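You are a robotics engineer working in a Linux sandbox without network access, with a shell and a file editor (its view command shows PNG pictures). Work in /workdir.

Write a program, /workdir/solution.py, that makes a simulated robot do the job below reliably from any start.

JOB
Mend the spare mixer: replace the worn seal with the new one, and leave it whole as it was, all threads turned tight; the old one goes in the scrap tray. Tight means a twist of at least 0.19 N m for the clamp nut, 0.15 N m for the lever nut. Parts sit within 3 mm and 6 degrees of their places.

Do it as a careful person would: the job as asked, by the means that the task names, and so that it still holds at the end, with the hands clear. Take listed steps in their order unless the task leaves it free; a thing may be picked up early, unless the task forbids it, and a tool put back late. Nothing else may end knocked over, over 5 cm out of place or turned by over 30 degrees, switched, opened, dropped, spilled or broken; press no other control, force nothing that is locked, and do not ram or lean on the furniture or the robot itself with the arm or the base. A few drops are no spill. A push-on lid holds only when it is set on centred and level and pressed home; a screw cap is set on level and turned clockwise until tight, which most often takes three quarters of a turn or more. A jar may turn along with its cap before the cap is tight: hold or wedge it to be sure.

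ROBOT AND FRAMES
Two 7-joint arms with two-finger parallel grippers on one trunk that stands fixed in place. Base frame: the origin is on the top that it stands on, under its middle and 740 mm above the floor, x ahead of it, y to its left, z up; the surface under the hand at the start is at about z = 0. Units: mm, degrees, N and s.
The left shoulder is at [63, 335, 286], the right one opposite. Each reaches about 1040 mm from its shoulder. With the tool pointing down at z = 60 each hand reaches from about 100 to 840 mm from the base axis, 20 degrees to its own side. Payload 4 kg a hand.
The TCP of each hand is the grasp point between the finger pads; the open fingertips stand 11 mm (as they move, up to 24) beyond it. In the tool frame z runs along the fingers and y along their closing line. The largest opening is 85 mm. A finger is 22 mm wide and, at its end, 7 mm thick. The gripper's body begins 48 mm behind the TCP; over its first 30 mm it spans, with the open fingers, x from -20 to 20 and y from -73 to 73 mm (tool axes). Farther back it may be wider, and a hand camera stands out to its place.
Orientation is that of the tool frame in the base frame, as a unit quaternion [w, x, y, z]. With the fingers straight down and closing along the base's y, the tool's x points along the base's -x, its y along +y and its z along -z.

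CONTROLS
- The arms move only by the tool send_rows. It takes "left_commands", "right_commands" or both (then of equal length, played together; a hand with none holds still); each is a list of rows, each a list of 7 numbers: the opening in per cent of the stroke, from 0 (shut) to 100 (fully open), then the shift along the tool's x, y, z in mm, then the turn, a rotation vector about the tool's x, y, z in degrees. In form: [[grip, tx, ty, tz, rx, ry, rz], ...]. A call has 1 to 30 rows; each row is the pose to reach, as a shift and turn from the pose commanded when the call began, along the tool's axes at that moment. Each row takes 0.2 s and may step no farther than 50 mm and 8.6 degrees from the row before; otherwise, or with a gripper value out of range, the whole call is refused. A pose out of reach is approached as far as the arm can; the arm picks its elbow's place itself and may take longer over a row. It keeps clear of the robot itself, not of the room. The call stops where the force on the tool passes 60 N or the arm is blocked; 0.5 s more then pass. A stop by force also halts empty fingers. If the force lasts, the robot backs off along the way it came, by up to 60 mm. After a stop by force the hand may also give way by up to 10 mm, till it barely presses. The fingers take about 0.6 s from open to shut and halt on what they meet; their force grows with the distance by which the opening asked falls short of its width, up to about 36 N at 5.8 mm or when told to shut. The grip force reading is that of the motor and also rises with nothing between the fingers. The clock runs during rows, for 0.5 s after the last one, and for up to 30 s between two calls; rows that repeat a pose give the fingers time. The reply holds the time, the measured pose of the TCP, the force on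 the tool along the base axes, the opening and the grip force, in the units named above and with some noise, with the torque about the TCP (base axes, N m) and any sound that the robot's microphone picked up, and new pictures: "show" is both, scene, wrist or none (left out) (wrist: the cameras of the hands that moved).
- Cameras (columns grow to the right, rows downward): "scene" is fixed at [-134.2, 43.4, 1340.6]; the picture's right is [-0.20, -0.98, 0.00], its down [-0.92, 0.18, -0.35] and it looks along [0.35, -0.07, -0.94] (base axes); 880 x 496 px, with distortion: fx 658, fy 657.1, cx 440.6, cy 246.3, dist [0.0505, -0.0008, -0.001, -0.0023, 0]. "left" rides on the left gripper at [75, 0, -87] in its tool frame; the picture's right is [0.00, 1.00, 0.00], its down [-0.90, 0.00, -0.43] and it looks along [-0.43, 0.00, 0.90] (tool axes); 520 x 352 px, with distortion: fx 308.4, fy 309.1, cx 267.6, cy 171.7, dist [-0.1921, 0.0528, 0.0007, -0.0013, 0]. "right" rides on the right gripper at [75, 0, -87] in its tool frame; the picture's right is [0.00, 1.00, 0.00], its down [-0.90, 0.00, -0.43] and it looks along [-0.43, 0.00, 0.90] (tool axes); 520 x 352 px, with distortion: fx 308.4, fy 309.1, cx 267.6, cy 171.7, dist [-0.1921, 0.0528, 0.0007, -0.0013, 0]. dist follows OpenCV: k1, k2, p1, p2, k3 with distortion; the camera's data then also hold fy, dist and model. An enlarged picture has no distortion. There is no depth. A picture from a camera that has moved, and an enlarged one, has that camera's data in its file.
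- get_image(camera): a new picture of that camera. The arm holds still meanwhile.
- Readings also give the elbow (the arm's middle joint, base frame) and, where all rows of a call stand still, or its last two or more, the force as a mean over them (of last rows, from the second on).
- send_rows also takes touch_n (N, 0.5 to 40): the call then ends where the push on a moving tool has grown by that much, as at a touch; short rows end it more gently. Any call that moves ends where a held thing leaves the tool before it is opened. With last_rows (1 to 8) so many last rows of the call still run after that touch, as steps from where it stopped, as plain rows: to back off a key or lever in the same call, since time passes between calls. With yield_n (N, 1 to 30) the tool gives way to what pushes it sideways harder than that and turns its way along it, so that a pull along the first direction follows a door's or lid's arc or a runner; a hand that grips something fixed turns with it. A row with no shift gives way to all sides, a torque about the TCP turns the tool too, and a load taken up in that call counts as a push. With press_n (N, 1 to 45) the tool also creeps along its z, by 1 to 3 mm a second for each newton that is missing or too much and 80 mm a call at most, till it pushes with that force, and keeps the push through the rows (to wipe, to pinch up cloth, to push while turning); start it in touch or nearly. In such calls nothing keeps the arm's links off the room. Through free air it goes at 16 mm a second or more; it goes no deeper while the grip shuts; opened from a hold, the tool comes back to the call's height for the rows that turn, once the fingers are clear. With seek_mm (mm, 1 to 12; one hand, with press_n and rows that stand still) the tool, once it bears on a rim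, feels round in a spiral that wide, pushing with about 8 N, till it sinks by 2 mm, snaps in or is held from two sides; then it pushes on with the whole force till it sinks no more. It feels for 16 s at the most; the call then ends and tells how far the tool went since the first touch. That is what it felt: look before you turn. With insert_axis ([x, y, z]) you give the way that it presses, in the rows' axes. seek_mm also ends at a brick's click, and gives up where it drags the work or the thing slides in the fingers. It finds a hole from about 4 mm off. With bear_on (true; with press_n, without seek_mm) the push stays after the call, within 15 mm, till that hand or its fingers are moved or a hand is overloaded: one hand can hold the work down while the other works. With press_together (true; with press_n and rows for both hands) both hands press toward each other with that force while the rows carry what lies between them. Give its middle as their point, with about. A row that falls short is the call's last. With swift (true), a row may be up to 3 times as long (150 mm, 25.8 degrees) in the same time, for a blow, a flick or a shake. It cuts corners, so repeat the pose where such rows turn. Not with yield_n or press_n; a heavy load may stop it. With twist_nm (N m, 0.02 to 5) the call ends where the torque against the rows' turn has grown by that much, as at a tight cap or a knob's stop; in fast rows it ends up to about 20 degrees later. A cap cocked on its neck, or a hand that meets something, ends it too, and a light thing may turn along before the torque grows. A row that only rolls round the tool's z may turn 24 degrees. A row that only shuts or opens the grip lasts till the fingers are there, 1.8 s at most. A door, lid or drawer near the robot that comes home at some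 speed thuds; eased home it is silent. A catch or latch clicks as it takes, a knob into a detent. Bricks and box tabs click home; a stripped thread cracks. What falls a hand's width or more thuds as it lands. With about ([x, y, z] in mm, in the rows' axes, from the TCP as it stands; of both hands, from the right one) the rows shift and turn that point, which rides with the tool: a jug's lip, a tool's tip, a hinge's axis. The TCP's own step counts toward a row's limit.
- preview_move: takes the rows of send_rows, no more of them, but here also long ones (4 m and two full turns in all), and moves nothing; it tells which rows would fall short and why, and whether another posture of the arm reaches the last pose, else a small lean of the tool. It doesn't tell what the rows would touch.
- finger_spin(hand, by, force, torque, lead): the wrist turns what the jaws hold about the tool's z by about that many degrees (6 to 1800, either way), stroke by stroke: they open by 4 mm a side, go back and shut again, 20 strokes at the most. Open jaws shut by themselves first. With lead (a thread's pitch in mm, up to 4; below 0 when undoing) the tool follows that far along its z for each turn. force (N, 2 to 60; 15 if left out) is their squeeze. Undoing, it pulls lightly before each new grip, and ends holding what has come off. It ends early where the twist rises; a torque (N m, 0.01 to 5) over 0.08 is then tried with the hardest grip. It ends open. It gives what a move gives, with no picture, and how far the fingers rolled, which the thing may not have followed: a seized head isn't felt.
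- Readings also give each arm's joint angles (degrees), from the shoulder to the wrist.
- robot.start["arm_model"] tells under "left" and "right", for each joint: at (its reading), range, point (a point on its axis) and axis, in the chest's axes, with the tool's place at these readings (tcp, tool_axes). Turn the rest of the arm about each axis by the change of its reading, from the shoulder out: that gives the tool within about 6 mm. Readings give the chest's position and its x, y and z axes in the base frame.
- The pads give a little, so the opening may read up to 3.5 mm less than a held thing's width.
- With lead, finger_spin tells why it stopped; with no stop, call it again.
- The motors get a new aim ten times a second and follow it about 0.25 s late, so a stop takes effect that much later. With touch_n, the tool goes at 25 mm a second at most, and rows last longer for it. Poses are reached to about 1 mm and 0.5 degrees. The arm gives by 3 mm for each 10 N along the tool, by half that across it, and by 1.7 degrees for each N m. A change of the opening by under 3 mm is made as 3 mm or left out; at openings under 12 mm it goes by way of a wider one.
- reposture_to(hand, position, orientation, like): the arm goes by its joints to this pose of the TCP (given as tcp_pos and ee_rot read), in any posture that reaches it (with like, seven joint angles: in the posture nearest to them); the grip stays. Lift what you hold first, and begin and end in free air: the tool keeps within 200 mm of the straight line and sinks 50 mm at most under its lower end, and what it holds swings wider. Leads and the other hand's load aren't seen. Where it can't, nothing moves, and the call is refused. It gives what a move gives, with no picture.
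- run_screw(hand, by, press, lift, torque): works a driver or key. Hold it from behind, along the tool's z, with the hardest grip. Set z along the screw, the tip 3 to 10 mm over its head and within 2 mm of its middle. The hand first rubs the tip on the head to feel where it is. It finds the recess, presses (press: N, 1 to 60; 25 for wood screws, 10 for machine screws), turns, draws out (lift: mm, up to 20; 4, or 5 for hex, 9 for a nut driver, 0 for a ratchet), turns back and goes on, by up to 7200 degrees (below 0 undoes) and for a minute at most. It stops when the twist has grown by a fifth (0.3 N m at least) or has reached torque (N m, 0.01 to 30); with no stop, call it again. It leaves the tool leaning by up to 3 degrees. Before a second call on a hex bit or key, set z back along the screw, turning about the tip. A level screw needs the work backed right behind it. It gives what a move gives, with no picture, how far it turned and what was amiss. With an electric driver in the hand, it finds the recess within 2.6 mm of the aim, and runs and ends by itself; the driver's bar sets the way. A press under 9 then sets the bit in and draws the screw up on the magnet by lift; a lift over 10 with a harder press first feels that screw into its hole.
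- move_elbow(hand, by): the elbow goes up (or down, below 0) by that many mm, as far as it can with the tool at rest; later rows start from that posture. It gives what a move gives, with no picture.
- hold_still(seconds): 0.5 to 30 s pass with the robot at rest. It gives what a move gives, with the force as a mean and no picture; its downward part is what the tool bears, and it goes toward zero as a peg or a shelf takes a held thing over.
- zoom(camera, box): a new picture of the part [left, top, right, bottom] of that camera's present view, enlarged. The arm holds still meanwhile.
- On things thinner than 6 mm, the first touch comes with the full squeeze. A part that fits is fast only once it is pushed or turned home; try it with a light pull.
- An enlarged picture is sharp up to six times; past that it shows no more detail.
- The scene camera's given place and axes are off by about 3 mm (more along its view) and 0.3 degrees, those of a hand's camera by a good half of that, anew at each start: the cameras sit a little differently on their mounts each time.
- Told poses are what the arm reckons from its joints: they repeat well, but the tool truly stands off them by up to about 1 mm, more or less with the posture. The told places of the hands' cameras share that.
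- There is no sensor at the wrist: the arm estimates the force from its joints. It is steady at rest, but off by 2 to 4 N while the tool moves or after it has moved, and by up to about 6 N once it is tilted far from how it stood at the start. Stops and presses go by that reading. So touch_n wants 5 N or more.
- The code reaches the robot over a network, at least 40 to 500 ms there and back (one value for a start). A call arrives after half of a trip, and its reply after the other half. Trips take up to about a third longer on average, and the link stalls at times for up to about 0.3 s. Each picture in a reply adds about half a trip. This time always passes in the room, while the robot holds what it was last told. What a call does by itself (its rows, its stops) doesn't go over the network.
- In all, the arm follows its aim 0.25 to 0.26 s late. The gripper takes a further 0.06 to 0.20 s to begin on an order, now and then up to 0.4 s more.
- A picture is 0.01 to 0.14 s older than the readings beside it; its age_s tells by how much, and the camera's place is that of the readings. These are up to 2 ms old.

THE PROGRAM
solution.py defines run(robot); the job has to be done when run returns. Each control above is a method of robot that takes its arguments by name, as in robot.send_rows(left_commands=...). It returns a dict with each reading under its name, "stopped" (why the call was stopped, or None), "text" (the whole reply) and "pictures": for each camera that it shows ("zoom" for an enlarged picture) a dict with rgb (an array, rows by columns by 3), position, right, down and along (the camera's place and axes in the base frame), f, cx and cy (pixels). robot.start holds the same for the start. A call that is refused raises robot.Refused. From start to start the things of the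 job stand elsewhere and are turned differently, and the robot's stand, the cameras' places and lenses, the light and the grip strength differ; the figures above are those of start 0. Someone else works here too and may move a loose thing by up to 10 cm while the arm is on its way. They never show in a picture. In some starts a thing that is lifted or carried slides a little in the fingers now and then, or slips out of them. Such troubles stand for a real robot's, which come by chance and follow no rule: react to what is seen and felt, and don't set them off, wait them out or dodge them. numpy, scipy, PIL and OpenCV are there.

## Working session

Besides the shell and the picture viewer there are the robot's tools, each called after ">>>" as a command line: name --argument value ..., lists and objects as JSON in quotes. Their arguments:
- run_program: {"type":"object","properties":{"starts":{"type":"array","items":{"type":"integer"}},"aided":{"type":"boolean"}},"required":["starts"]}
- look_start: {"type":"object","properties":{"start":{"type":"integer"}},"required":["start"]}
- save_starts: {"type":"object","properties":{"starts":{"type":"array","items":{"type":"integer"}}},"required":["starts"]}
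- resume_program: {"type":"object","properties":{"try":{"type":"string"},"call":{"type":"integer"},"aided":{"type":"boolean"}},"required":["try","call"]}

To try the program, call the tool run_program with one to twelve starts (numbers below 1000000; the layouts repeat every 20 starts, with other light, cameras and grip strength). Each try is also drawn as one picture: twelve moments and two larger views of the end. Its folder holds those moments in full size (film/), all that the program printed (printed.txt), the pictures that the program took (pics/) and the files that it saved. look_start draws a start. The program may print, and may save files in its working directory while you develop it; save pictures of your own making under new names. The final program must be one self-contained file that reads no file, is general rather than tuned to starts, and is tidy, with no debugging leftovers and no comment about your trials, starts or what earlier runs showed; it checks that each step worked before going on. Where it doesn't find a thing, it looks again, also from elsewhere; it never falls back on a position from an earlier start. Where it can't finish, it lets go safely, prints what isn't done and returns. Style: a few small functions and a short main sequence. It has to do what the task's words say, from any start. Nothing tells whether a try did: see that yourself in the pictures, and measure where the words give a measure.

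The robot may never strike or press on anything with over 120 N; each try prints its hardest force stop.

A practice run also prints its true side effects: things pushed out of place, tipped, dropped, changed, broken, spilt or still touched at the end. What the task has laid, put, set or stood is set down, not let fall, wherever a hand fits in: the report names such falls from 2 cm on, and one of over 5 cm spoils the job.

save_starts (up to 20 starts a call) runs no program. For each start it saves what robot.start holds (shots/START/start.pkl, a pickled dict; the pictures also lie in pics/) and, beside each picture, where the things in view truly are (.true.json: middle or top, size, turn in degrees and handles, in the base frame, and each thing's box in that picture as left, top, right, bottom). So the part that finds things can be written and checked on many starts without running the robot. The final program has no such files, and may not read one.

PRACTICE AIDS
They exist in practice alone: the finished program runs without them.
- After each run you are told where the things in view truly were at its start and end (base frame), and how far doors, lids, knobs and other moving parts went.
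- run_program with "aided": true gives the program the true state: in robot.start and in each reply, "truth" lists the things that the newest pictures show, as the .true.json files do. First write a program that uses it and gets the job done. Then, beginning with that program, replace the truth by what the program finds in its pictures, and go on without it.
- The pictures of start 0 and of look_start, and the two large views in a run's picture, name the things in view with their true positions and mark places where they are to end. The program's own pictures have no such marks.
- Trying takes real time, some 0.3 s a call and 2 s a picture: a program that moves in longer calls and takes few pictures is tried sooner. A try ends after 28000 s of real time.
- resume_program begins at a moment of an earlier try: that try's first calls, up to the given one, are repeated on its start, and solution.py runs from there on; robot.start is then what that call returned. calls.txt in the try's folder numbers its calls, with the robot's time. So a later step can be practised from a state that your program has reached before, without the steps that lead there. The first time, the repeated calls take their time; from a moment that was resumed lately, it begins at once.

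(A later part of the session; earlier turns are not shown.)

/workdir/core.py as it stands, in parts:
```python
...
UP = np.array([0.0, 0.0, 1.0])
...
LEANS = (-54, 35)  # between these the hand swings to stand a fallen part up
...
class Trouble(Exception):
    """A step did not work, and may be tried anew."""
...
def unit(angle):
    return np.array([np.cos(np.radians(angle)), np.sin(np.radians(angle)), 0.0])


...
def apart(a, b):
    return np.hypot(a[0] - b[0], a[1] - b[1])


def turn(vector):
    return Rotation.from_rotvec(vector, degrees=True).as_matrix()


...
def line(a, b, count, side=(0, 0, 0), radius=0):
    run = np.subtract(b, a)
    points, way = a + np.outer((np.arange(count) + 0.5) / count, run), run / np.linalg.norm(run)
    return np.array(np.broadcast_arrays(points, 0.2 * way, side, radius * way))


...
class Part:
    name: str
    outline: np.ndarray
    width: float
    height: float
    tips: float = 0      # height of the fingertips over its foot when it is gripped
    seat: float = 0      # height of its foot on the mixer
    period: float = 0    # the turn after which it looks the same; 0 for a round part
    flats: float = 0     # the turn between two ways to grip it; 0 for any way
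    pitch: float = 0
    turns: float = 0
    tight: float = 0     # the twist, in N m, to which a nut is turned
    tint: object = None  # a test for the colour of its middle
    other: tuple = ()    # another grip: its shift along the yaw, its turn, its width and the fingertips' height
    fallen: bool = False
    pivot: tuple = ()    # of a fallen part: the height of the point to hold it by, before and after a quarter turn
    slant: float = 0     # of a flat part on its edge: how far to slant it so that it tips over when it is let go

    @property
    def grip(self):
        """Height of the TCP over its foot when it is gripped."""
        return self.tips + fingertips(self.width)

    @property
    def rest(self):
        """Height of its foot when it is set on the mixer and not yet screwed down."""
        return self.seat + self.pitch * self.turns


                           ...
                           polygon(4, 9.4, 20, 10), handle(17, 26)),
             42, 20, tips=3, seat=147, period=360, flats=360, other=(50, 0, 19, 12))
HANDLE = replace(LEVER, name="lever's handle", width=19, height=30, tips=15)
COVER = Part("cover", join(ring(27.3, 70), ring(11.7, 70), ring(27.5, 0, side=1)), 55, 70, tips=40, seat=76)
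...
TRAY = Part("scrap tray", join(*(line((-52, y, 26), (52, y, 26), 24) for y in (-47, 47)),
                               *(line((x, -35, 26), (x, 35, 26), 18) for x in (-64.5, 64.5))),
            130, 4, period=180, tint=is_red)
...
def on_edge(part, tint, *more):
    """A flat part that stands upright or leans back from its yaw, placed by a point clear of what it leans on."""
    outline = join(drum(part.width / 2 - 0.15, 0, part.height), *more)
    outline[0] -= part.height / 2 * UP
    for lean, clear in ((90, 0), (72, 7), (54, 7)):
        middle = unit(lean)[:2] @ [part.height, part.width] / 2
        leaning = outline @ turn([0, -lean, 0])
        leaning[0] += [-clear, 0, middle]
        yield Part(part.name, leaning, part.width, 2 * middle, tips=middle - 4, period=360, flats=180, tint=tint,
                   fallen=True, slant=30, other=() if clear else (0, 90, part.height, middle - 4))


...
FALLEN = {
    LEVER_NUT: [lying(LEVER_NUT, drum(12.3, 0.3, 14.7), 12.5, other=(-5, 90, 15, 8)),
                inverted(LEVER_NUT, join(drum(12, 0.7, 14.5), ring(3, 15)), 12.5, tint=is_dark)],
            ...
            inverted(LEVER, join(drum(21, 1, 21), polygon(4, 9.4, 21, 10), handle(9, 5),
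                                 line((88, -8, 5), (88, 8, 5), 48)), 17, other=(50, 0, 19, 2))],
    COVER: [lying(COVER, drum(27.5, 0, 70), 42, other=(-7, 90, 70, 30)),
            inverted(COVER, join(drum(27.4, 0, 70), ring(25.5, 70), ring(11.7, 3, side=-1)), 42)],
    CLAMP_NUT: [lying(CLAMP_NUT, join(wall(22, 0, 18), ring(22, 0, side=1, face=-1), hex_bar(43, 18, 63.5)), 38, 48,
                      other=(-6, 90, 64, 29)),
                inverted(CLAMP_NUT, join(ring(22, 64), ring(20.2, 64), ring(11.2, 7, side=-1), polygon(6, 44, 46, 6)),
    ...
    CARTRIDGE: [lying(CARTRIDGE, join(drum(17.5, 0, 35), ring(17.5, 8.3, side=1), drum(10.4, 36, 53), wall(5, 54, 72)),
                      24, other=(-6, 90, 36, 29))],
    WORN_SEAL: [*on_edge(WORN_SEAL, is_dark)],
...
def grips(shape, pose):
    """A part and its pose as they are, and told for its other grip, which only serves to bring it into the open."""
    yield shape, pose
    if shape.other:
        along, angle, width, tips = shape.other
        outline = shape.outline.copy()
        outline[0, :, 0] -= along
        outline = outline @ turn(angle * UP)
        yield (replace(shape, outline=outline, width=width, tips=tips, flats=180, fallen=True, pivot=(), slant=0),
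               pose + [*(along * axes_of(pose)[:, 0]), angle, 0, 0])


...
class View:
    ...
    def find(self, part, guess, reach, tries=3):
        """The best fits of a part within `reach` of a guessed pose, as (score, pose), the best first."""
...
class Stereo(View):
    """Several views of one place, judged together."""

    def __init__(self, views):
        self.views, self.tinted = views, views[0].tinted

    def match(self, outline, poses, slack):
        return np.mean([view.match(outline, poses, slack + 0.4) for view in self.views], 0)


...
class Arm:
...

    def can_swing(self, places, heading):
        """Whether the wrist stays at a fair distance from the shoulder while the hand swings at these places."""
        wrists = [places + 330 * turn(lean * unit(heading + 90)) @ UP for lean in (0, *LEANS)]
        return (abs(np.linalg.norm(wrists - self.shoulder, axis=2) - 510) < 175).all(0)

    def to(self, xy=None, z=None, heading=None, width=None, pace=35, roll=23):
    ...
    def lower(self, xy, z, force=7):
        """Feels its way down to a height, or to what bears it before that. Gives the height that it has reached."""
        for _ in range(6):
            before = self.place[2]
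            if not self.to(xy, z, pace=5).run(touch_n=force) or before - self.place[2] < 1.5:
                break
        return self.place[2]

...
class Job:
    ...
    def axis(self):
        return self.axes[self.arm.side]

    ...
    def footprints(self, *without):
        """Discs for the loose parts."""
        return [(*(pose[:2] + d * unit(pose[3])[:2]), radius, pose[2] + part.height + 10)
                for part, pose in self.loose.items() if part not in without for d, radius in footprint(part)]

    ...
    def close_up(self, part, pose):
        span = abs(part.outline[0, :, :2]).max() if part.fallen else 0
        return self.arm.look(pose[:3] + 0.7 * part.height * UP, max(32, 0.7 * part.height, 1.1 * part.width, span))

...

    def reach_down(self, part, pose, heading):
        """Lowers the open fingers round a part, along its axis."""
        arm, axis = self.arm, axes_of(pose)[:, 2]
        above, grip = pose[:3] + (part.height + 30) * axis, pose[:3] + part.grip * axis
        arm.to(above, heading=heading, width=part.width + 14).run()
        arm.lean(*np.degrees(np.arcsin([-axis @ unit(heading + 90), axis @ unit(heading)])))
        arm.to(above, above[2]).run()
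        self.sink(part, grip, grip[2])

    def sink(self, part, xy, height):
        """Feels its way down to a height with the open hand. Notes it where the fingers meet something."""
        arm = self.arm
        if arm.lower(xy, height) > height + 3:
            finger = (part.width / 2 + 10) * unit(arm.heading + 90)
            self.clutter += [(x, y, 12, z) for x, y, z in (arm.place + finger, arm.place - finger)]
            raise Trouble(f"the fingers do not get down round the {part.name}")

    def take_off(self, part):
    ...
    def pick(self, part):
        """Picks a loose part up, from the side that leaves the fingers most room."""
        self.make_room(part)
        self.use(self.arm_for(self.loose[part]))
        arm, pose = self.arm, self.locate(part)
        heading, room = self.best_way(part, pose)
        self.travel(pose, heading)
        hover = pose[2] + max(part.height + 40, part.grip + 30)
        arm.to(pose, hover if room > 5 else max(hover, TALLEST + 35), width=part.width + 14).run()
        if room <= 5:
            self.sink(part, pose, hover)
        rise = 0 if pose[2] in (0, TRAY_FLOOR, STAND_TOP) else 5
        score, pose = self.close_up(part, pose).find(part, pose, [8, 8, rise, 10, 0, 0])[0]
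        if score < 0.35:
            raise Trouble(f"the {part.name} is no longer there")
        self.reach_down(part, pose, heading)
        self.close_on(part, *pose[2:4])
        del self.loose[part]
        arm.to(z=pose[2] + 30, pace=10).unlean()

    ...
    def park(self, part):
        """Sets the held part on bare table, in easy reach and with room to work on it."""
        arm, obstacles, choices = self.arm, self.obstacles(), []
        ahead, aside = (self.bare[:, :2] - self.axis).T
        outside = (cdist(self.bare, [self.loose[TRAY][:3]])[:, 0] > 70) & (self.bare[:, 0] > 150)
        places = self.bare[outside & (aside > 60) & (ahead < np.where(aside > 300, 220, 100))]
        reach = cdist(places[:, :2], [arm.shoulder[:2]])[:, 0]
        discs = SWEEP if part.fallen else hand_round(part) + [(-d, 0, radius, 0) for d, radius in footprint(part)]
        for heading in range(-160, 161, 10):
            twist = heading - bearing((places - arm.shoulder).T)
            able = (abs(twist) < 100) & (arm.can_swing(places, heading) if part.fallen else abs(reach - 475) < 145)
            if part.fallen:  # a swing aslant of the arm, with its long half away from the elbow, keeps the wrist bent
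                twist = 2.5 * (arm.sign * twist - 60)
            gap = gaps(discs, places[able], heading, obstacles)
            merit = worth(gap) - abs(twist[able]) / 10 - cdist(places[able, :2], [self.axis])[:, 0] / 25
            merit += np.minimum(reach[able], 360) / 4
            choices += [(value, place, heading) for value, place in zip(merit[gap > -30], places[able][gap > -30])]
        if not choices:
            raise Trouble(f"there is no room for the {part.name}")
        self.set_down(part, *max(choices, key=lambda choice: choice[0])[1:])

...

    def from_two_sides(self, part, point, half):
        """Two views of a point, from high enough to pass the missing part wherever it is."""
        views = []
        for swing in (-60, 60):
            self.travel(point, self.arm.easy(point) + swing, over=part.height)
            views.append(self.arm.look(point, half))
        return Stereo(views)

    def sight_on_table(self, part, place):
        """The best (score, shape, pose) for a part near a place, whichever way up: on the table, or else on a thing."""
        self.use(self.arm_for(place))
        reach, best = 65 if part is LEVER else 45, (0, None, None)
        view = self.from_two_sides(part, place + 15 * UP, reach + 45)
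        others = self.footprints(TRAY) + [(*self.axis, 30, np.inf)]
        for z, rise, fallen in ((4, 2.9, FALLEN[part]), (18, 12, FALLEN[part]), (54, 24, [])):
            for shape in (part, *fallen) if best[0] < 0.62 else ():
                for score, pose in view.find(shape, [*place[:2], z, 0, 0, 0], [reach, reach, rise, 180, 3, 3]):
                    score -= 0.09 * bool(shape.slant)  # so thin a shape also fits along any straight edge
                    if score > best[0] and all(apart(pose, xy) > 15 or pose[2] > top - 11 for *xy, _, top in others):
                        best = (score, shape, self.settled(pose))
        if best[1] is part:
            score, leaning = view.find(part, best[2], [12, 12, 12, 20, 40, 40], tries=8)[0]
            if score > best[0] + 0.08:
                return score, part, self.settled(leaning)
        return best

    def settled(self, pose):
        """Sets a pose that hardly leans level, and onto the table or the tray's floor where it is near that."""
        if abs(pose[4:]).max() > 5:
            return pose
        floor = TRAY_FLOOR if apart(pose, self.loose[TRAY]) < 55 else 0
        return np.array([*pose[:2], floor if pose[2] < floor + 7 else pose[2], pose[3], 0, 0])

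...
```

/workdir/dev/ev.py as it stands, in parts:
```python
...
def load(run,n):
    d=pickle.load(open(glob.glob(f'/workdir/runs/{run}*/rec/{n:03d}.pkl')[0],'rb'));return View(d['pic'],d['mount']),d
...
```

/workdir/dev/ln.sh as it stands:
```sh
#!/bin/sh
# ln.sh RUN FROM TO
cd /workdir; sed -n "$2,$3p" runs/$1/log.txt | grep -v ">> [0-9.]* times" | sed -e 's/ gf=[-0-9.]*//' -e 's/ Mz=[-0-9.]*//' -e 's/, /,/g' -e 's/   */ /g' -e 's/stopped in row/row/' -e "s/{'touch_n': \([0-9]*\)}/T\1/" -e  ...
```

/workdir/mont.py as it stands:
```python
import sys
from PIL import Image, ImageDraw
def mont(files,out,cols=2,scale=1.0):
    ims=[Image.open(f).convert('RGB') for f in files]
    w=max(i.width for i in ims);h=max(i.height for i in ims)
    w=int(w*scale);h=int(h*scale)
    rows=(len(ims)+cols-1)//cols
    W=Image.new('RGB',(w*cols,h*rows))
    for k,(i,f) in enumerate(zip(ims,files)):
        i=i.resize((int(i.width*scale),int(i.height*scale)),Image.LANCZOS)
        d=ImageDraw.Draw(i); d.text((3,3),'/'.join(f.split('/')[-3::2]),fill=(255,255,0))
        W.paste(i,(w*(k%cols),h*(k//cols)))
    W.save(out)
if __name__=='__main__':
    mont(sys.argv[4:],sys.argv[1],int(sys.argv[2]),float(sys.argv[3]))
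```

```bash
cd /workdir; dev/ln.sh 040_start355 655 1085 | grep -v "travel l\|travel r\|overlook\|ring/[0-9]" | cut -c1-160 | head -150
```

```text
[448] reach_down l p=[550.7,189.8,37.8] F=[1.7,-0.1,-0.4] w=50.5 
[449] sink l T7 p=[550.8,189.7,25.0] F=[-0.1,-0.4,-0.9] w=50.5 
[450] close_on l p=[550.7,189.7,25.2] F=[-0.1,-0.4,-1.0] w=36.0 
 PLAN drop after 17
== put_on thrust ring call=450
 >> heard: thud
SAY thrust ring: it slipped out of the fingers
== back_off thrust ring call=451
[452] release l p=[425.6,9.3,217.4] F=[-0.3,0.4,0.2] w=54.8 
[453] back_off l p=[425.7,9.1,235.1] F=[1.2,0.8,0.1] w=54.8 
== recover thrust ring call=453
== sight_on_table thrust ring call=453
 FIND 457 sight_on_table thrust ring [0.26,0.23,0.21] [446.4 5.7 1.9 -0. 2.6 -2.6] err=[ 4.4 -15.3 -12.1] 0.0 tilt=90.0 3.4s
 FIND 457 sight_on_table thrust ring [0.25,0.25,0.25] [446.5 4.9 6. 0. 0.3 -2.2] err=[ 4.5 -16.1 -8. ] 0.0 tilt=90.0 2.8s
 FIND 457 sight_on_table thrust ring [0.32,0.23,0.23] [440.3 -10.9 63.8 -0. 0.9 -1.4] err=[ -1.7 -31.9 49.8] 0.0 tilt=90.0 2.8s
 CHANGES [(355,65),(575,475),(485,80),(505,160),(485,-25)] true [442.0,21.0,18.0] tilt 90
== sight_on_table thrust ring call=461
 FIND 465 sight_on_table thrust ring [0.3,0.3,0.29] [356.8 70.3 5.9 0. -2.4 -2. ] err=[-85.2 49.3 -8.1] 0.0 tilt=90.0 2.8s
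 FIND 465 sight_on_table thrust ring [0.31,0.31,0.3] [356.9 70.3 6.6 0. 1.6 -0.1] err=[-85.1 49.3 -7.4] 0.0 tilt=90.0 2.1s
 FIND 465 sight_on_table thrust ring [0.21,0.21,0.18] [341. 98.8 72.2 0. -2.9 -2.1] err=[-101. 77.8 58.2] 0.0 tilt=90.0 4.6s
== sight_on_table thrust ring call=465
 FIND 469 sight_on_table thrust ring [0.1,0.1,0.09] [591.4 475.1 6.8 -0. 2.5 2.2] err=[149.4 454.1 -7.2] 0.0 tilt=90.0 2.8s
 FIND 469 sight_on_table thrust ring [0.1,0.1,0.1] [591.6 475. 7.8 -0. 1.1 0.7] err=[149.6 454. -6.2] 0.0 tilt=90.0 4.2s
 FIND 469 sight_on_table thrust ring [0.1,0.1,0.1] [615. 489.3 72. 0. -2.9 2.3] err=[173. 468.3 58. ] 0.0 tilt=90.0 3.4s
== sight_on_table thrust ring call=469
 FIND 473 sight_on_table thrust ring [0.6,0.6,0.6] [456.1 112.9 4.4 0. -0.1 -2.5] err=[14.1 91.9 -9.6] 0.0 tilt=90.0 2.1s
 FIND 473 sight_on_table thrust ring [0.6,0.59,0.59] [456.4 113.1 6. 0. 2.8 -2.9] err=[14.4 92.1 -8. ] 0.0 tilt=90.0 2.7s
 FIND 473 sight_on_table thrust ring [0.33,0.33,0.28] [459.7 107.9 30. -0. 2.5 0.3] err=[17.7 86.9 16. ] 0.0 tilt=90.0 3.5s
 CHANGES [(445,30),(490,-5),(390,80),(340,95),(490,-120)] true [442.0,21.0,18.0] tilt 90
== sight_on_table thrust ring call=477
 FIND 481 sight_on_table thrust ring [0.28,0.27,0.26] [465.1 59.8 1.7 0. -2.9 -0.5] err=[ 23.1 38.8 -12.3] 0.0 tilt=90.0 2.4s
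 FIND 481 sight_on_table thrust ring [0.29,0.29,0.27] [467.1 61.3 21.3 0. -1.1 -2.1] err=[25.1 40.3 7.3] 0.0 tilt=90.0 1.3s
 FIND 481 sight_on_table thrust ring [0.25,0.22,0.2] [466.1 61.1 30.1 0. -2.9 2.3] err=[24.1 40.1 16.1] 0.0 tilt=90.0 1.2s
== sight_on_table thrust ring call=481
 FIND 485 sight_on_table thrust ring [0.21,0.21,0.19] [451.6 -10.9 5.3 -0. -0.7 -2.4] err=[ 9.6 -31.9 -8.7] 0.0 tilt=90.0 2.4s
 FIND 485 sight_on_table thrust ring [0.2,0.2,0.18] [451.7 -10.9 6. 0. -0.5 -2.4] err=[ 9.7 -31.9 -8. ] 0.0 tilt=90.0 3.2s
 FIND 485 sight_on_table thrust ring [0.26,0.25,0.25] [470.2 29. 77.8 -0. 2.9 -1.9] err=[28.2 8. 63.8] 0.0 tilt=90.0 4.0s
== sight_on_table thrust ring call=485
 FIND 489 sight_on_table thrust ring [0.35,0.3,0.25] [356.4 71. 6.7 0. 2.8 3. ] err=[-85.6 50. -7.3] 0.0 tilt=90.0 1.3s
 FIND 489 sight_on_table thrust ring [0.35,0.3,0.3] [356.9 71. 7.4 0. 2.8 2.6] err=[-85.1 50. -6.6] 0.0 tilt=90.0 1.6s
 FIND 489 sight_on_table thrust ring [0.25,0.24,0.24] [345. 120.7 73.9 -0. 2.9 2.4] err=[-97. 99.7 59.9] 0.0 tilt=90.0 1.7s
 CHANGES [(405,130),(505,150),(475,50),(655,480),(325,-85)] true [442.0,21.0,18.0] tilt 90
== sight_on_table thrust ring call=493
 FIND 497 sight_on_table thrust ring [0.27,0.27,0.26] [450. 114.2 2.8 -0. -2.3 -1.3] err=[ 8. 93.2 -11.2] 0.0 tilt=90.0 1.4s
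 FIND 497 sight_on_table thrust ring [0.29,0.29,0.29] [449.9 111.4 18.2 0. -3. 2.8] err=[ 7.9 90.4 4.2] 0.0 tilt=90.0 1.4s
 FIND 497 sight_on_table thrust ring [0.25,0.25,0.25] [449.9 107.5 46.8 -0. -2. -0.7] err=[ 7.9 86.5 32.8] 0.0 tilt=90.0 1.9s
== sight_on_table thrust ring call=497
 FIND 501 sight_on_table thrust ring [0.41,0.41,0.41] [460. 112.3 6.8 0. 1.5 -3. ] err=[18. 91.3 -7.2] 0.0 tilt=90.0 2.2s
 FIND 501 sight_on_table thrust ring [0.43,0.43,0.43] [460. 112.9 11.7 -0. -0.5 -2.7] err=[18. 91.9 -2.3] 0.0 tilt=90.0 2.6s
 FIND 501 sight_on_table thrust ring [0.31,0.3,0.29] [461.5 111.7 30.1 -0. -1.5 2.9] err=[19.5 90.7 16.1] 0.0 tilt=90.0 1.0s
 FIND 501 sight_on_table thrust ring [0.64,0.64,0.63] [455.4 112.6 2. -0. -4.3 0.4] err=[ 13.4 91.6 -12. ] 0.0 tilt=90.0 6.4s
== pick thrust ring call=501
 FIND 503 spot thrust ring [0.53,0.53,0.53] [455.2 113.5 4. -0. 0. 0. ] err=[ 13.2 92.5 -10. ] 0.0 tilt=90.0 1.8s
 FIND 504 spot thrust ring [0.42,0.42,0.42] [454.2 113. 4. -0. 0. 0. ] err=[ 12.2 92. -10. ] 0.0 tilt=90.0 0.5s
 FIND 505 spot thrust ring [0.42,0.42,0.41] [454.2 113. 4. -0. 0. 0. ] err=[ 12.2 92. -10. ] 0.0 tilt=90.0 0.7s
 FIND 506 spot thrust ring [0.43,0.43,0.43] [454.2 113. 4. -0. 0. 0. ] err=[ 12.2 92. -10. ] 0.0 tilt=90.0 0.9s
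 FIND 506 spot thrust ring [0.53,0.53,0.53] [455.2 113.5 4. -0. 0. 0. ] err=[ 13.2 92.5 -10. ] 0.0 tilt=90.0 2.6s
 FIND 507 spot thrust ring [0.41,0.41,0.4] [454.2 113. 4. -0. 0. 0. ] err=[ 12.2 92. -10. ] 0.0 tilt=90.0 0.9s
 FIND 508 spot thrust ring [0.43,0.43,0.41] [454.2 113. 4. -0. 0. 0. ] err=[ 12.2 92. -10. ] 0.0 tilt=90.0 0.8s
 FIND 509 spot thrust ring [0.42,0.42,0.42] [454.2 113. 4. -0. 0. 0. ] err=[ 12.2 92. -10. ] 0.0 tilt=90.0 0.6s
 FIND 511 spot thrust ring [0.52,0.52,0.52] [455.7 113.6 4. -0. 0. 0. ] err=[ 13.7 92.6 -10. ] 0.0 tilt=90.0 2.9s
 FIND 512 spot thrust ring [0.38,0.38,0.38] [458.5 112.5 4. -0. 0. 0. ] err=[ 16.5 91.5 -10. ] 0.0 tilt=90.0 0.7s
 FIND 513 spot thrust ring [0.37,0.37,0.32] [458.5 112.6 4. -0. 0. 0. ] err=[ 16.5 91.6 -10. ] 0.0 tilt=90.0 0.8s
 FIND 514 spot thrust ring [0.38,0.38,0.37] [458.5 112.5 4. -0. 0. 0. ] err=[ 16.5 91.5 -10. ] 0.0 tilt=90.0 1.2s
 FIND 514 spot thrust ring [0.52,0.52,0.52] [455.7 113.6 4. -0. 0. 0. ] err=[ 13.7 92.6 -10. ] 0.0 tilt=90.0 3.5s
 FIND 515 spot thrust ring [0.38,0.38,0.38] [458.4 112.4 4. -0. 0. 0. ] err=[ 16.4 91.4 -10. ] 0.0 tilt=90.0 1.0s
 FIND 516 spot thrust ring [0.38,0.38,0.32] [458.5 112.5 4. -0. 0. 0. ] err=[ 16.5 91.5 -10. ] 0.0 tilt=90.0 0.9s
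 FIND 517 spot thrust ring [0.37,0.37,0.32] [458.5 112.5 4. -0. 0. 0. ] err=[ 16.5 91.5 -10. ] 0.0 tilt=90.0 0.9s
 FIND 519 spot thrust ring [0.54,0.54,0.54] [456.1 113.7 4. -0. 0. 0. ] err=[ 14.1 92.7 -10. ] 0.0 tilt=90.0 1.5s
 FIND 520 spot thrust ring [0.46,0.46,0.46] [454.3 112.9 4. -0. 0. 0. ] err=[ 12.3 91.9 -10. ] 0.0 tilt=90.0 0.8s
[522] pick l p=[454.5,112.9,117.8] F=[0.5,-0.2,0.4] w=50.5 
[523] sink l T7 p=[454.7,113.4,60.2] F=[-0.4,-0.3,1.0] w=50.5 
 FIND 524 pick thrust ring [0.37,0.37,0.37] [453.6 113.1 4. -0. 0. 0. ] err=[ 11.6 92.1 -10. ] 0.0 tilt=90.0 0.9s
[525] reach_down l p=[453.9,113.6,60.0] F=[-0.3,-0.9,0.6] w=50.5 
[526] reach_down l p=[453.4,113.4,41.8] F=[0.1,1.4,0.2] w=50.5 
[527] sink l T7 p=[453.8,113.4,30.0] F=[0.7,0.5,0.9] w=50.5 
[528] close_on l p=[454.0,113.2,30.1] F=[0.8,0.4,1.0] w=33.1 
== put_on thrust ring call=528
 FIND 530 measure_hold thrust ring [0.4,0.37,0.32] [ -1.3 1.1 -29. 30. -0. -3.8] err=[ -99.6 -117. 175.1] 0.0 tilt=90.0 0.6s
 FIND 530 measure_hold thrust ring [0.4,0.39,0.38] [ -1.3 1.1 -29.1 30. 0. -3.8] err=[ -99.6 -117. 175. ] 0.0 tilt=90.0 0.8s
[531] put_on l p=[344.4,-99.7,220.7] F=[0.1,1.1,0.3] w=33.1 
 FIND 532 put_on cartridge [0.68,0.67,0.67] [ 379.4 -119.3 93. 179.9 0. 0. ] err=[ 0.4 0.7 -0.5] -1.1 tilt=0.0 2.7s
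[533] put_on l p=[381.7,-121.9,217.1] F=[0.3,0.4,-0.7] w=33.1 
[534] slide_on l T8 p=[382.0,-122.2,202.2] F=[-0.2,1.5,1.3] w=33.1 STOP row 6 touch
[535] slide_on l T8 p=[381.8,-122.1,202.3] F=[-0.4,-0.2,1.5] w=33.1 STOP row 3 touch
 FIND 536 measure_hold thrust ring [0.44,0.44,0.37] [ -3.4 0.1 -32. 30. 0.3 -1.1] err=[ -64.7 -140.5 156.5] 0.0 tilt=90.0 0.9s
 FIND 536 measure_hold thrust ring [0.45,0.45,0.44] [ -3.3 0.1 -32. 30. 0.1 -1. ] err=[ -64.7 -140.5 156.5] 0.0 tilt=90.0 0.9s
[537] slide_on l {'press_n': 10,'seek_mm': 5} p=[378.0,-123.8,202.1] F=[1.6,-0.4,7.0] w=33.1 
 >> left joints allow a turn about the tool's z of: [230.0,-180.0]
 >> the left tool went since the first touch: [-4.1,-1.3,0.2]
 FIND 538 measure_hold thrust ring [0.54,0.53,0.45] [ -5.2 0.2 -35. 30. 0.4 3.7] err=[ -70.2 -141.1 153.5] 0.0 tilt=90.0 0.7s
[539] slide_on l p=[380.4,-121.4,202.4] F=[-0.7,-0.3,2.5] w=33.1 
[540] slide_on l T8 p=[381.5,-120.9,202.5] F=[-1.2,0.2,1.5] w=33.1 STOP row 3 touch
 FIND 541 measure_hold thrust ring [0.51,0.5,0.36] [ -5.5 -0.1 -35.2 30. 0.4 4. ] err=[ -63.6 -140.2 153. ] 0.0 tilt=90.0 0.8s
[542] slide_on l {'press_n': 10,'seek_mm': 7} p=[382.1,-115.3,203.1] F=[1.0,-1.3,7.4] w=33.1 
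 >> left joints allow a turn about the tool's z of: [240.0,-190.0]
 >> the left tool went since the first touch: [1.1,5.9,0.7]
 FIND 543 measure_hold thrust ring [0.49,0.49,0.47] [ -5.2 0.6 -34.9 30. -0. 4.1] err=[ -62.3 -134.4 154. ] 0.0 tilt=90.0 0.2s
[544] slide_on l p=[380.4,-119.7,202.3] F=[-0.2,0.0,2.2] w=33.1 
[545] slide_on l T8 p=[380.6,-119.6,202.2] F=[-0.1,0.2,1.2] w=33.1 STOP row 3 touch
 FIND 546 measure_hold thrust ring [0.52,0.51,0.46] [ -4.8 0.6 -34. 30. 0.4 3.7] err=[ -63.3 -138.7 153.9] 0.0 tilt=90.0 0.5s
[547] slide_on l {'press_n': 10,'seek_mm': 7} p=[379.9,-114.7,202.7] F=[-0.3,-0.7,8.8] w=33.1 
 >> left joints allow a turn about the tool's z of: [240.0,-190.0]
 >> the left tool went since the first touch: [-1.5,5.4,0.5]
 FIND 548 measure_hold thrust ring [0.51,0.51,0.5] [ -5.4 0.4 -34.9 30. -0. 6.2] err=[ -64.4 -133.9 153.5] 0.0 tilt=90.0 0.6s
[549] slide_on l p=[380.9,-119.4,202.5] F=[-0.2,-0.7,2.6] w=33.1 
SAY thrust ring: the thrust ring does not go on
== back_off thrust ring call=549
[550] back_off l p=[380.5,-119.5,266.5] F=[-0.8,0.9,1.2] w=33.1 
== park thrust ring call=550
[552] set_down l p=[411.5,240.5,127.6] F=[0.7,0.5,0.8] w=33.1 
 FIND 553 measure_hold thrust ring [0.58,0.58,0.58] [ -5.4 0.2 -35. 30. 0.4 6.7] err=[-32. 220.2 78.2] 0.0 tilt=90.0 0.7s
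[554] set_down l p=[411.2,239.2,126.3] F=[0.9,0.9,1.3] w=33.1 
[555] set_down l T7 p=[410.7,239.7,26.9] F=[0.2,-0.4,1.9] w=33.1 
[556] release l p=[410.5,239.8,26.9] F=[-0.1,0.0,1.1] w=47.6 
== pick thrust ring call=556
 FIND 559 spot thrust ring [0.5,0.5,0.5] [415.7 238.5 0. 10.1 0. 0. ] err=[-26.3 217.5 -14. ] 0.0 tilt=90.0 1.4s
 FIND 560 spot thrust ring [0.47,0.46,0.46] [415.4 238.5 0. 10.1 0. 0. ] err=[-26.6 217.5 -14. ] 0.0 tilt=90.0 0.4s
[562] pick l p=[415.7,238.6,55.1] F=[0.4,1.1,0.1] w=50.5 
 FIND 563 pick thrust ring [0.38,0.37,0.37] [415. 237.7 0. 10.1 0. 0. ] err=[-27. 216.7 -14. ] 0.0 tilt=90.0 0.4s
[564] reach_down l p=[415.2,237.4,55.6] F=[0.4,0.8,0.4] w=50.5 
[565] reach_down l p=[415.2,237.7,38.1] F=[-1.2,-1.1,0.2] w=50.5 
[566] sink l T7 p=[415.2,238.1,25.2] F=[0.7,1.4,1.0] w=50.5 
[567] close_on l p=[415.0,237.9,25.5] F=[0.6,0.2,-0.4] w=33.1 
== put_on thrust ring call=567
 FIND 569 measure_hold thrust ring [0.41,0.38,0.37] [ -3.7 -0.5 -28.3 30. 0.2 -0. ] err=[-103.2 -118.4 176. ] 0.0 tilt=90.0 0.8s
 FIND 569 measure_hold thrust ring [0.41,0.36,0.36] [ -3.8 -0.5 -28.3 30. 0.3 0.5] err=[-103.3 -118.3 176. ] 0.0 tilt=90.0 0.9s
[570] put_on l p=[342.9,-98.6,220.5] F=[-0.1,0.0,0.4] w=33.1 
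 FIND 571 put_on cartridge [0.63,0.62,0.61] [ 379. -119.7 93. 183.8 0. 0. ] err=[ 0. 0.3 -0.5] 3.8 tilt=0.0 1.9s
[572] put_on l p=[382.9,-120.8,216.7] F=[0.2,0.3,1.4] w=33.1 
[573] slide_on l T8 p=[382.8,-121.2,201.2] F=[-0.9,0.0,1.0] w=33.1 STOP row 6 touch
[574] slide_on l T8 p=[382.9,-120.9,201.3] F=[-1.3,-0.1,0.0] w=33.1 STOP row 3 touch
 FIND 575 measure_hold thrust ring [0.42,0.38,0.38] [ -6. 0.6 -31.3 30. 0.2 0.4] err=[ -63.7 -138.6 155.9] 0.0 tilt=90.0 0.3s
 FIND 575 measure_hold thrust ring [0.41,0.41,0.38] [ -6. 0.6 -31.3 30. 0.1 0.3] err=[ -63.7 -138.6 155.9] 0.0 tilt=90.0 0.5s
[576] slide_on l {'press_n': 10,'seek_mm': 5} p=[378.7,-118.9,201.6] F=[0.9,-1.6,6.2] w=33.1 
 >> left joints allow a turn about the tool's z of: [230.0,-190.0]
 >> the left tool went since the first touch: [-4.5,2.4,0.5]
 FIND 577 measure_hold thrust ring [0.53,0.53,0.52] [ -7.9 0.3 -33.8 30. -0.1 4.2] err=[ -69.6 -136.1 153.7] 0.0 tilt=90.0 0.5s
[578] slide_on l p=[381.9,-121.0,201.5] F=[-1.0,1.1,3.5] w=33.1 
[579] slide_on l T8 p=[382.8,-122.2,201.8] F=[1.0,1.1,0.8] w=33.1 STOP row 3 touch
 FIND 580 measure_hold thrust ring [0.49,0.49,0.44] [ -7.8 0.3 -34. 30. -0.1 4.1] err=[ -63.6 -140. 153.4] 0.0 tilt=90.0 0.4s
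[581] slide_on l {'press_n': 10,'seek_mm': 7} p=[378.9,-118.5,201.8] F=[1.2,-1.6,9.2] w=33.1 
 >> left joints allow a turn about the tool's z of: [240.0,-190.0]
 >> the left tool went since the first touch: [-3.8,3.8,0.3]
 FIND 582 measure_hold thrust ring [0.52,0.51,0.47] [ -7.6 0.3 -33.9 30. -0.4 4.3] err=[ -67.3 -136.7 153.4] 0.0 tilt=90.0 0.5s
[583] slide_on l p=[382.7,-121.5,201.3] F=[-0.3,0.5,2.5] w=33.1 
[584] slide_on l T8 p=[383.2,-121.2,201.5] F=[0.0,0.3,2.6] w=33.1 STOP row 3 touch
 FIND 585 measure_hold thrust ring [0.51,0.51,0.51] [ -7.9 0.4 -33.6 30. -0.3 5.2] err=[ -63.1 -139. 153.4] 0.0 tilt=90.0 0.2s
[586] slide_on l {'press_n': 10,'seek_mm': 7} p=[377.2,-120.4,201.8] F=[0.9,0.5,7.0] w=33.1 
 >> left joints allow a turn about the tool's z of: [240.0,-190.0]
```

```bash
cd /workdir; cat > dev/pic.py <<'E'
import sys, pickle, cv2, numpy as np
sys.path.insert(0,'/workdir')
from PIL import Image, ImageDraw
out=[]
for a in sys.argv[2:]:
    run,n=a.split(':'); r=pickle.load(open(f'/workdir/runs/{run}/rec/{int(n):03d}.pkl','rb'))
    im=Image.fromarray(r['pic']['rgb']).resize((520,352)); ImageDraw.Draw(im).text((3,3),a+' '+r['who'],fill='yellow'); out.append(np.array(im))
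while len(out)%3: out.append(np.zeros_like(out[0]))
Image.fromarray(np.vstack([np.hstack(out[i:i+3]) for i in range(0,len(out),3)])).save(sys.argv[1])
E
python3 dev/pic.py /tmp/a.png 040_start348:{423,425,430} 040_start355:{455,457,481} ; dev/ln.sh 040_start355 664 680 | grep "ring/"; dev/ln.sh 040_start355 735 760 | grep "FIND 481"; ls runs/040_start342/film
```

```text
 FIND 457 sight_on_table thrust ring/1 [0.46,0.45,0.43] [442.7 19.7 2.1 -99. -1.5 0. ] err=[ 0.7 -1.3 -11.9] 1.0 tilt=90.0 8.2s
 FIND 457 sight_on_table thrust ring/2 [0.3,0.28] [456. 44.7 4.3 97.7 0.3 1.2] err=[14. 23.7 -9.7] -162.3 tilt=90.0 9.3s
 FIND 457 sight_on_table thrust ring/3 [0.32,0.32,0.31] [ 439.7 -1.8 3.3 -124. 2.3 2.4] err=[ -2.3 -22.8 -10.7] -24.0 tilt=90.0 10.3s
 FIND 457 sight_on_table thrust ring/1 [0.54,0.52,0.51] [447.9 19.6 26.4 79.3 -2.9 2.4] err=[ 5.9 -1.4 12.4] 179.3 tilt=90.0 31.3s
 FIND 457 sight_on_table thrust ring/2 [0.37,0.35,0.34] [446.8 11.7 23.7 -98.4 2.3 -1.6] err=[ 4.8 -9.3 9.7] 1.6 tilt=90.0 32.9s
 FIND 457 sight_on_table thrust ring/3 [0.32,0.31,0.31] [ 440.4 -3.9 6.1 -119.5 -2.5 0.4] err=[ -1.6 -24.9 -7.9] -19.5 tilt=90.0 17.4s
00_0s.png
01_41s.png
02_89s.png
03_142s.png
04_228s.png
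05_315s.png
06_523s.png
07_735s.png
08_933s.png
09_1113s.png
10_1372s.png
11_1562s.png
```

View /tmp/a.png

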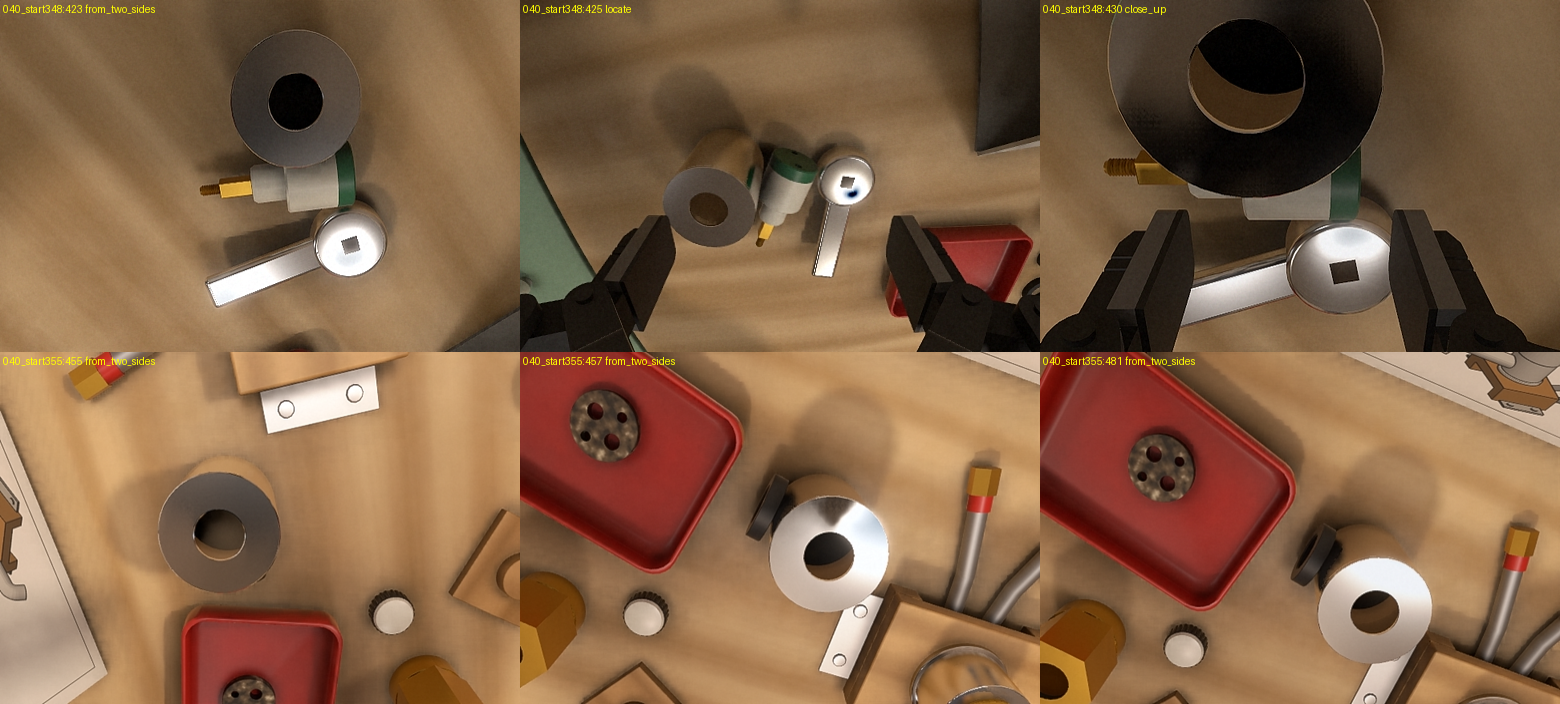

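```bash
cd /workdir; python3 mont.py /tmp/a.png 2 1 runs/040_start342/film/07_735s.png runs/040_start342/pics/000_scene.png; grep -n "calibrate" runs/040_start342/log.txt | grep FIND | head -3 | cut -c1-150; cat dev/s4.py | head -60; cat dev/s14.py | head -50
```

```text
26:  FIND 21 calibrate lever nut [0.81, 0.8, 0.39] [328.7 -21.7 165.6   0.    0.    0. ] err=[-0.3 -1.7 -0.9] 0.0 tilt=0.0 0.2s
29:  FIND 23 calibrate lever nut [0.91, 0.91, 0.9] [328.5 -20.5 166.    0.    0.    0. ] err=[-0.5 -0.5 -0.5] 0.0 tilt=0.0 0.2s
31:  FIND 25 calibrate lever nut [0.91, 0.89, 0.89] [327.6 -21.  166.1   0.    0.    0. ] err=[-1.4 -1.  -0.4] 0.0 tilt=0.0 0.2s
from ev import *
import zlib,sys
def mkjob(run,key):
    f=sorted(glob.glob(f'/workdir/runs/{run}*/state/*{key}.pkl'))[0];st=pickle.loads(zlib.decompress(open(f,'rb').read()))
    job=Job.__new__(Job)
    for s in('left','right'): setattr(job,s,Arm.__new__(Arm))
    def un(v):
        if isinstance(v,tuple) and len(v)==2 and isinstance(v[0],str):
            if v[0]=='PART': return parts()[v[1]]
            if v[0]=='VIEW': w=View.__new__(View);vars(w).update(v[1]);return w
            if v[0]=='ARM': return getattr(job,v[1])
            if v[0]=='DICT': return {un(a):un(b) for a,b in v[1]}
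        if isinstance(v,list): return [un(x) for x in v]
        return v
    for k,v in st['job'].items(): setattr(job,k,un(v))
    for s,d in st['arms'].items():
        for k,v in d.items(): setattr(getattr(job,s),k,v if k in('reply','picture') else un(v))
    return job
def plot(job,extra=(),f='/tmp/m.png'):
    im=np.full((900,1300,3),255,np.uint8);P=lambda x,y:(int(750-y),int(820-x))
    for p in job.bare: cv2.circle(im,P(*p[:2]),2,(180,220,180),-1)
    for x,y,r,t in job.obstacles(): cv2.circle(im,P(x,y),max(2,int(r)),(0,0,200) if r>0 else (200,0,0),1)
    for x,y,r,c in extra: cv2.circle(im,P(x,y),max(1,int(r)),c,1)
    return im
if __name__=='__main__':
    ims=[]
    for run,key in(('028_start221','recover cartridge'),('028_start223','recover clamp nut'),('028_start224','recover cartridge'),('028_start227','recover cartridge')):
        job=mkjob(run,key);arm=job.arm;ob=job.obstacles()
        ahead,aside=(job.bare[:,:2]-job.axis).T
        places=job.bare[(aside>60)&(ahead<np.where(aside>300,220,100))]
        best=[]
        for h in range(-160,161,10):
            tw=abs(h-bearing((places-arm.shoulder).T));able=(tw<100)&arm.can_swing(places,h)
            if able.any():
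                g=gaps(SWEEP,places[able],h,ob);best.append((round(g.max()),h,places[able][g.argmax()]))
        best.sort(key=lambda b:-b[0]);print(run,best[:3])
        _,h,p=best[0]
        ims.append((plot(job,[(*(p+x*unit(h))[:2],r,(0,150,0)) for x,y,r,b in SWEEP]),run))
    mont(ims,'/tmp/m.png',2,0.6)
from s4 import *
import re
runs={}
for r in sorted(glob.glob('/workdir/runs/0[23]*')):
    n=int(r.split('start')[1])%20
    if glob.glob(r+'/state/*move lever nut park.pkl') and r.split('/')[-1][:3]>='026': runs[n]=r.split('/')[-1]
ims=[];C=[]
for n in sorted(runs):
    job=mkjob(runs[n],'move lever nut park');job.sag=0
    def sd(part,place,heading): job.loose[part]=np.array([*place[:2],0,heading+180,0,0]);job.stack.remove(part)
    job.set_down=sd
    for p in UPPER: job.park(p)
    row=[]
    for p in UPPER:
        ob=job.obstacles(p);pose=job.loose[p]
        row.append(gaps([(d,0,r,0) for d,r in footprint(p)],pose[None,:3],pose[3],ob)[0])
    C.append(row);far=[apart(job.loose[p],job.axis) for p in UPPER]
    print(n,np.array(row).round(),np.array(far).round(),np.array([job.best_way(p,job.loose[p])[1] for p in UPPER]).round())
    ims.append((plot(job)[100:800,100:1100],str(n)))
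print(np.median(C),np.percentile(C,10))
mont(ims[::2],'/tmp/m.png',3,0.42)
```

View /tmp/a.png

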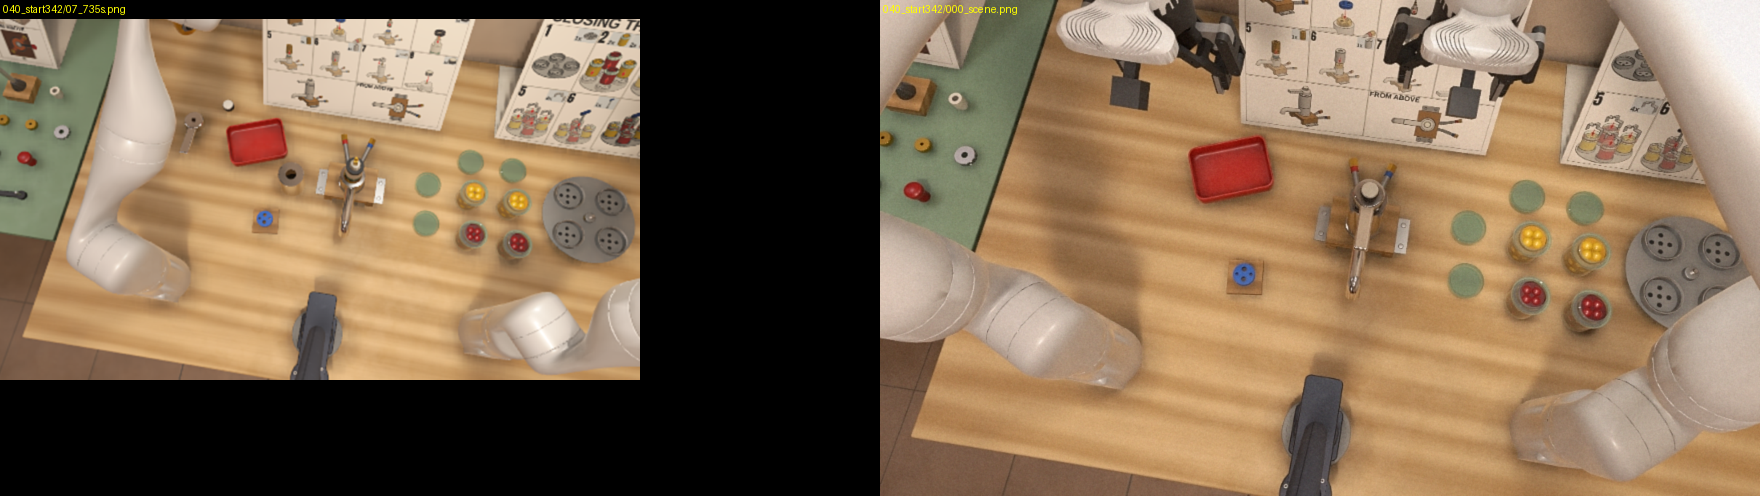

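```bash
cd /workdir
python3 - <<'E'
import re
s=open('core.py').read()
def sub(a,b,n=1):
    global s
    assert s.count(a)==n,(a,s.count(a))
    s=s.replace(a,b)
# other grips as a list
sub("    other: tuple = ()    # another grip: its shift along the yaw, its turn, its width and the fingertips' height",
    "    others: tuple = ()   # other grips: each one's shift along the yaw, its turn, its width and the fingertips' height")
sub("             42, 20, tips=3, seat=147, period=360, flats=360, other=(50, 0, 19, 12))",
    "             42, 20, tips=3, seat=147, period=360, flats=360,\n"
    "             others=((0, 0, 42, 3), (0, 33, 42, 3), (0, -33, 42, 3), (36, 0, 19, 9), (52, 0, 19, 12), (68, 0, 19, 15)))")
sub("other=() if clear else (0, 90, part.height, middle - 4))","others=() if clear else [(0, 90, part.height, middle - 4)])")
sub("other=(-5, 90, 15, 8))","others=[(-5, 90, 15, 8)])")
sub("""                                 line((88, -8, 5), (88, 8, 5), 48)), 17, other=(50, 0, 19, 2))],""",
    """                                 line((88, -8, 5), (88, 8, 5), 48)), 17,
                     others=((0, 33, 42, 3), (0, -33, 42, 3), (36, 0, 19, 2), (55, 0, 19, 2)))],""")
sub("other=(-7, 90, 70, 30))","others=[(-7, 90, 70, 30)])")
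sub("other=(-6, 90, 64, 29))","others=[(-6, 90, 64, 29)])")
sub("other=(-6, 90, 36, 29))","others=[(-6, 90, 36, 29)])")
sub('''and told for its other grip, which only serves to bring it into the open."""
    yield shape, pose
    if shape.other:
        along, angle, width, tips = shape.other
''','''and told for its other grips, which only serve to bring it into the open."""
    yield shape, pose
    for along, angle, width, tips in shape.others:
''')
# three views, the best two count
sub('''    """Several views of one place, judged together."""

    def __init__(self, views):
        self.views, self.tinted = views, views[0].tinted

    def match(self, outline, poses, slack):
        return np.mean([view.match(outline, poses, slack + 0.4) for view in self.views], 0)
''','''    """Several views of one place, judged by the best two, as a neighbour may hide a part in the others."""

    def __init__(self, views):
        self.views = views

    def tinted(self, part, places):
        return np.sum([view.tinted(part, places) for view in self.views], 0) > 1

    def match(self, outline, poses, slack):
        return np.sort([view.match(outline, poses, slack + 0.4) for view in self.views], 0)[-2:].mean(0)
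''')
sub('''    def from_two_sides(self, part, point, half):
        """Two views of a point, from high enough to pass the missing part wherever it is."""
        views = []
        for swing in (-60, 60):''','''    def from_all_round(self, part, point, half):
        """Three views of a point, from high enough to pass the missing part wherever it is."""
        views = []
        for swing in (-110, 0, 110):''')
sub("self.from_two_sides(","self.from_all_round(",2)
# leaning refit is checked against the other parts, too
sub('''        others = self.footprints(TRAY) + [(*self.axis, 30, np.inf)]
        for z, rise''','''        for z, rise''')
sub('''                    if score > best[0] and all(apart(pose, xy) > 15 or pose[2] > top - 11 for *xy, _, top in others):
''','''                    if score > best[0] and self.vacant(pose):
''')
sub('''            if score > best[0] + 0.08:
                return score, part, self.settled(leaning)
        return best
''','''            if score > best[0] + 0.08 and self.vacant(leaning):
                return score, part, self.settled(leaning)
        return best

    def vacant(self, pose):
        """Whether a place is not that of another part."""
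        others = self.footprints(TRAY) + [(*self.axis, 30, np.inf)]
        return all(apart(pose, xy) > 15 or pose[2] > top - 11 for *xy, _, top in others)
''')
# the wall
sub('''    def can_swing(self, places, heading):
        """Whether the wrist stays at a fair distance from the shoulder while the hand swings at these places."""
        wrists = [places + 330 * turn(lean * unit(heading + 90)) @ UP for lean in (0, *LEANS)]
        return (abs(np.linalg.norm(wrists - self.shoulder, axis=2) - 510) < 175).all(0)
''','''    def can_swing(self, places, heading, limit):
        """Whether the wrist stays in fair reach and short of a limit ahead while the hand swings at these places."""
        wrists = np.array([places + 330 * turn(lean * unit(heading + 90)) @ UP for lean in (0, *LEANS)])
        return ((abs(np.linalg.norm(wrists - self.shoulder, axis=2) - 510) < 175) & (wrists[..., 0] < limit)).all(0)
''')
sub('''            able = (abs(twist) < 100) & (arm.can_swing(places, heading) if part.fallen else abs(reach - 475) < 145)
''','''            able = arm.can_swing(places, heading, self.axis[0] + 250) if part.fallen else abs(reach - 475) < 145
            able &= abs(twist) < 100
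''')
# a grip that stops short
sub('''    def reach_down(self, part, pose, heading):''','''    def reach_down(self, part, pose, heading, leeway=0):''')
sub('''        self.sink(part, grip, grip[2])

    def sink(self, part, xy, height):
        """Feels its way down to a height with the open hand. Notes it where the fingers meet something."""
        arm = self.arm
        if arm.lower(xy, height) > height + 3:
            finger = (part.width / 2 + 10) * unit(arm.heading + 90)
            self.clutter += [(x, y, 12, z) for x, y, z in (arm.place + finger, arm.place - finger)]
            raise Trouble(f"the fingers do not get down round the {part.name}")
''','''        self.sink(part, grip, grip[2], leeway)

    def sink(self, part, xy, height, leeway=0):
        """Feels its way down to a height with the open hand. Notes it where the fingers meet something."""
        arm = self.arm
        short = arm.lower(xy, height) - height
        if short > 3:
            finger = (part.width / 2 + 10) * unit(arm.heading + 90)
            self.clutter += [(x, y, 12, z) for x, y, z in (arm.place + finger, arm.place - finger)]
            if short > leeway:
                self.loose.pop(part, None)
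                raise Trouble(f"the fingers do not get down round the {part.name}")
''')
sub('''        score, pose = self.close_up(part, pose).find(part, pose, [8, 8, rise, 10, 0, 0])[0]
        if score < 0.35:
            raise Trouble(f"the {part.name} is no longer there")
        self.reach_down(part, pose, heading)
''','''        score, seen = self.close_up(part, pose).find(part, pose, [8, 8, rise, 10, 0, 0])[0]
        if score > 0.35:
            pose = seen
        elif part not in self.unseen:  # the second time it is taken to be hidden by a neighbour
            self.unseen.append(part)
            raise Trouble(f"the {part.name} is no longer there")
        self.reach_down(part, pose, heading, 0 if part.pivot else 0.6 * min(part.height - part.tips, 20))
''')
open('core.py','w').write(s)
E
grep -n "unseen\|\.other\b" core.py
```

```text
929:        elif part not in self.unseen:  # the second time it is taken to be hidden by a neighbour
930:            self.unseen.append(part)
```

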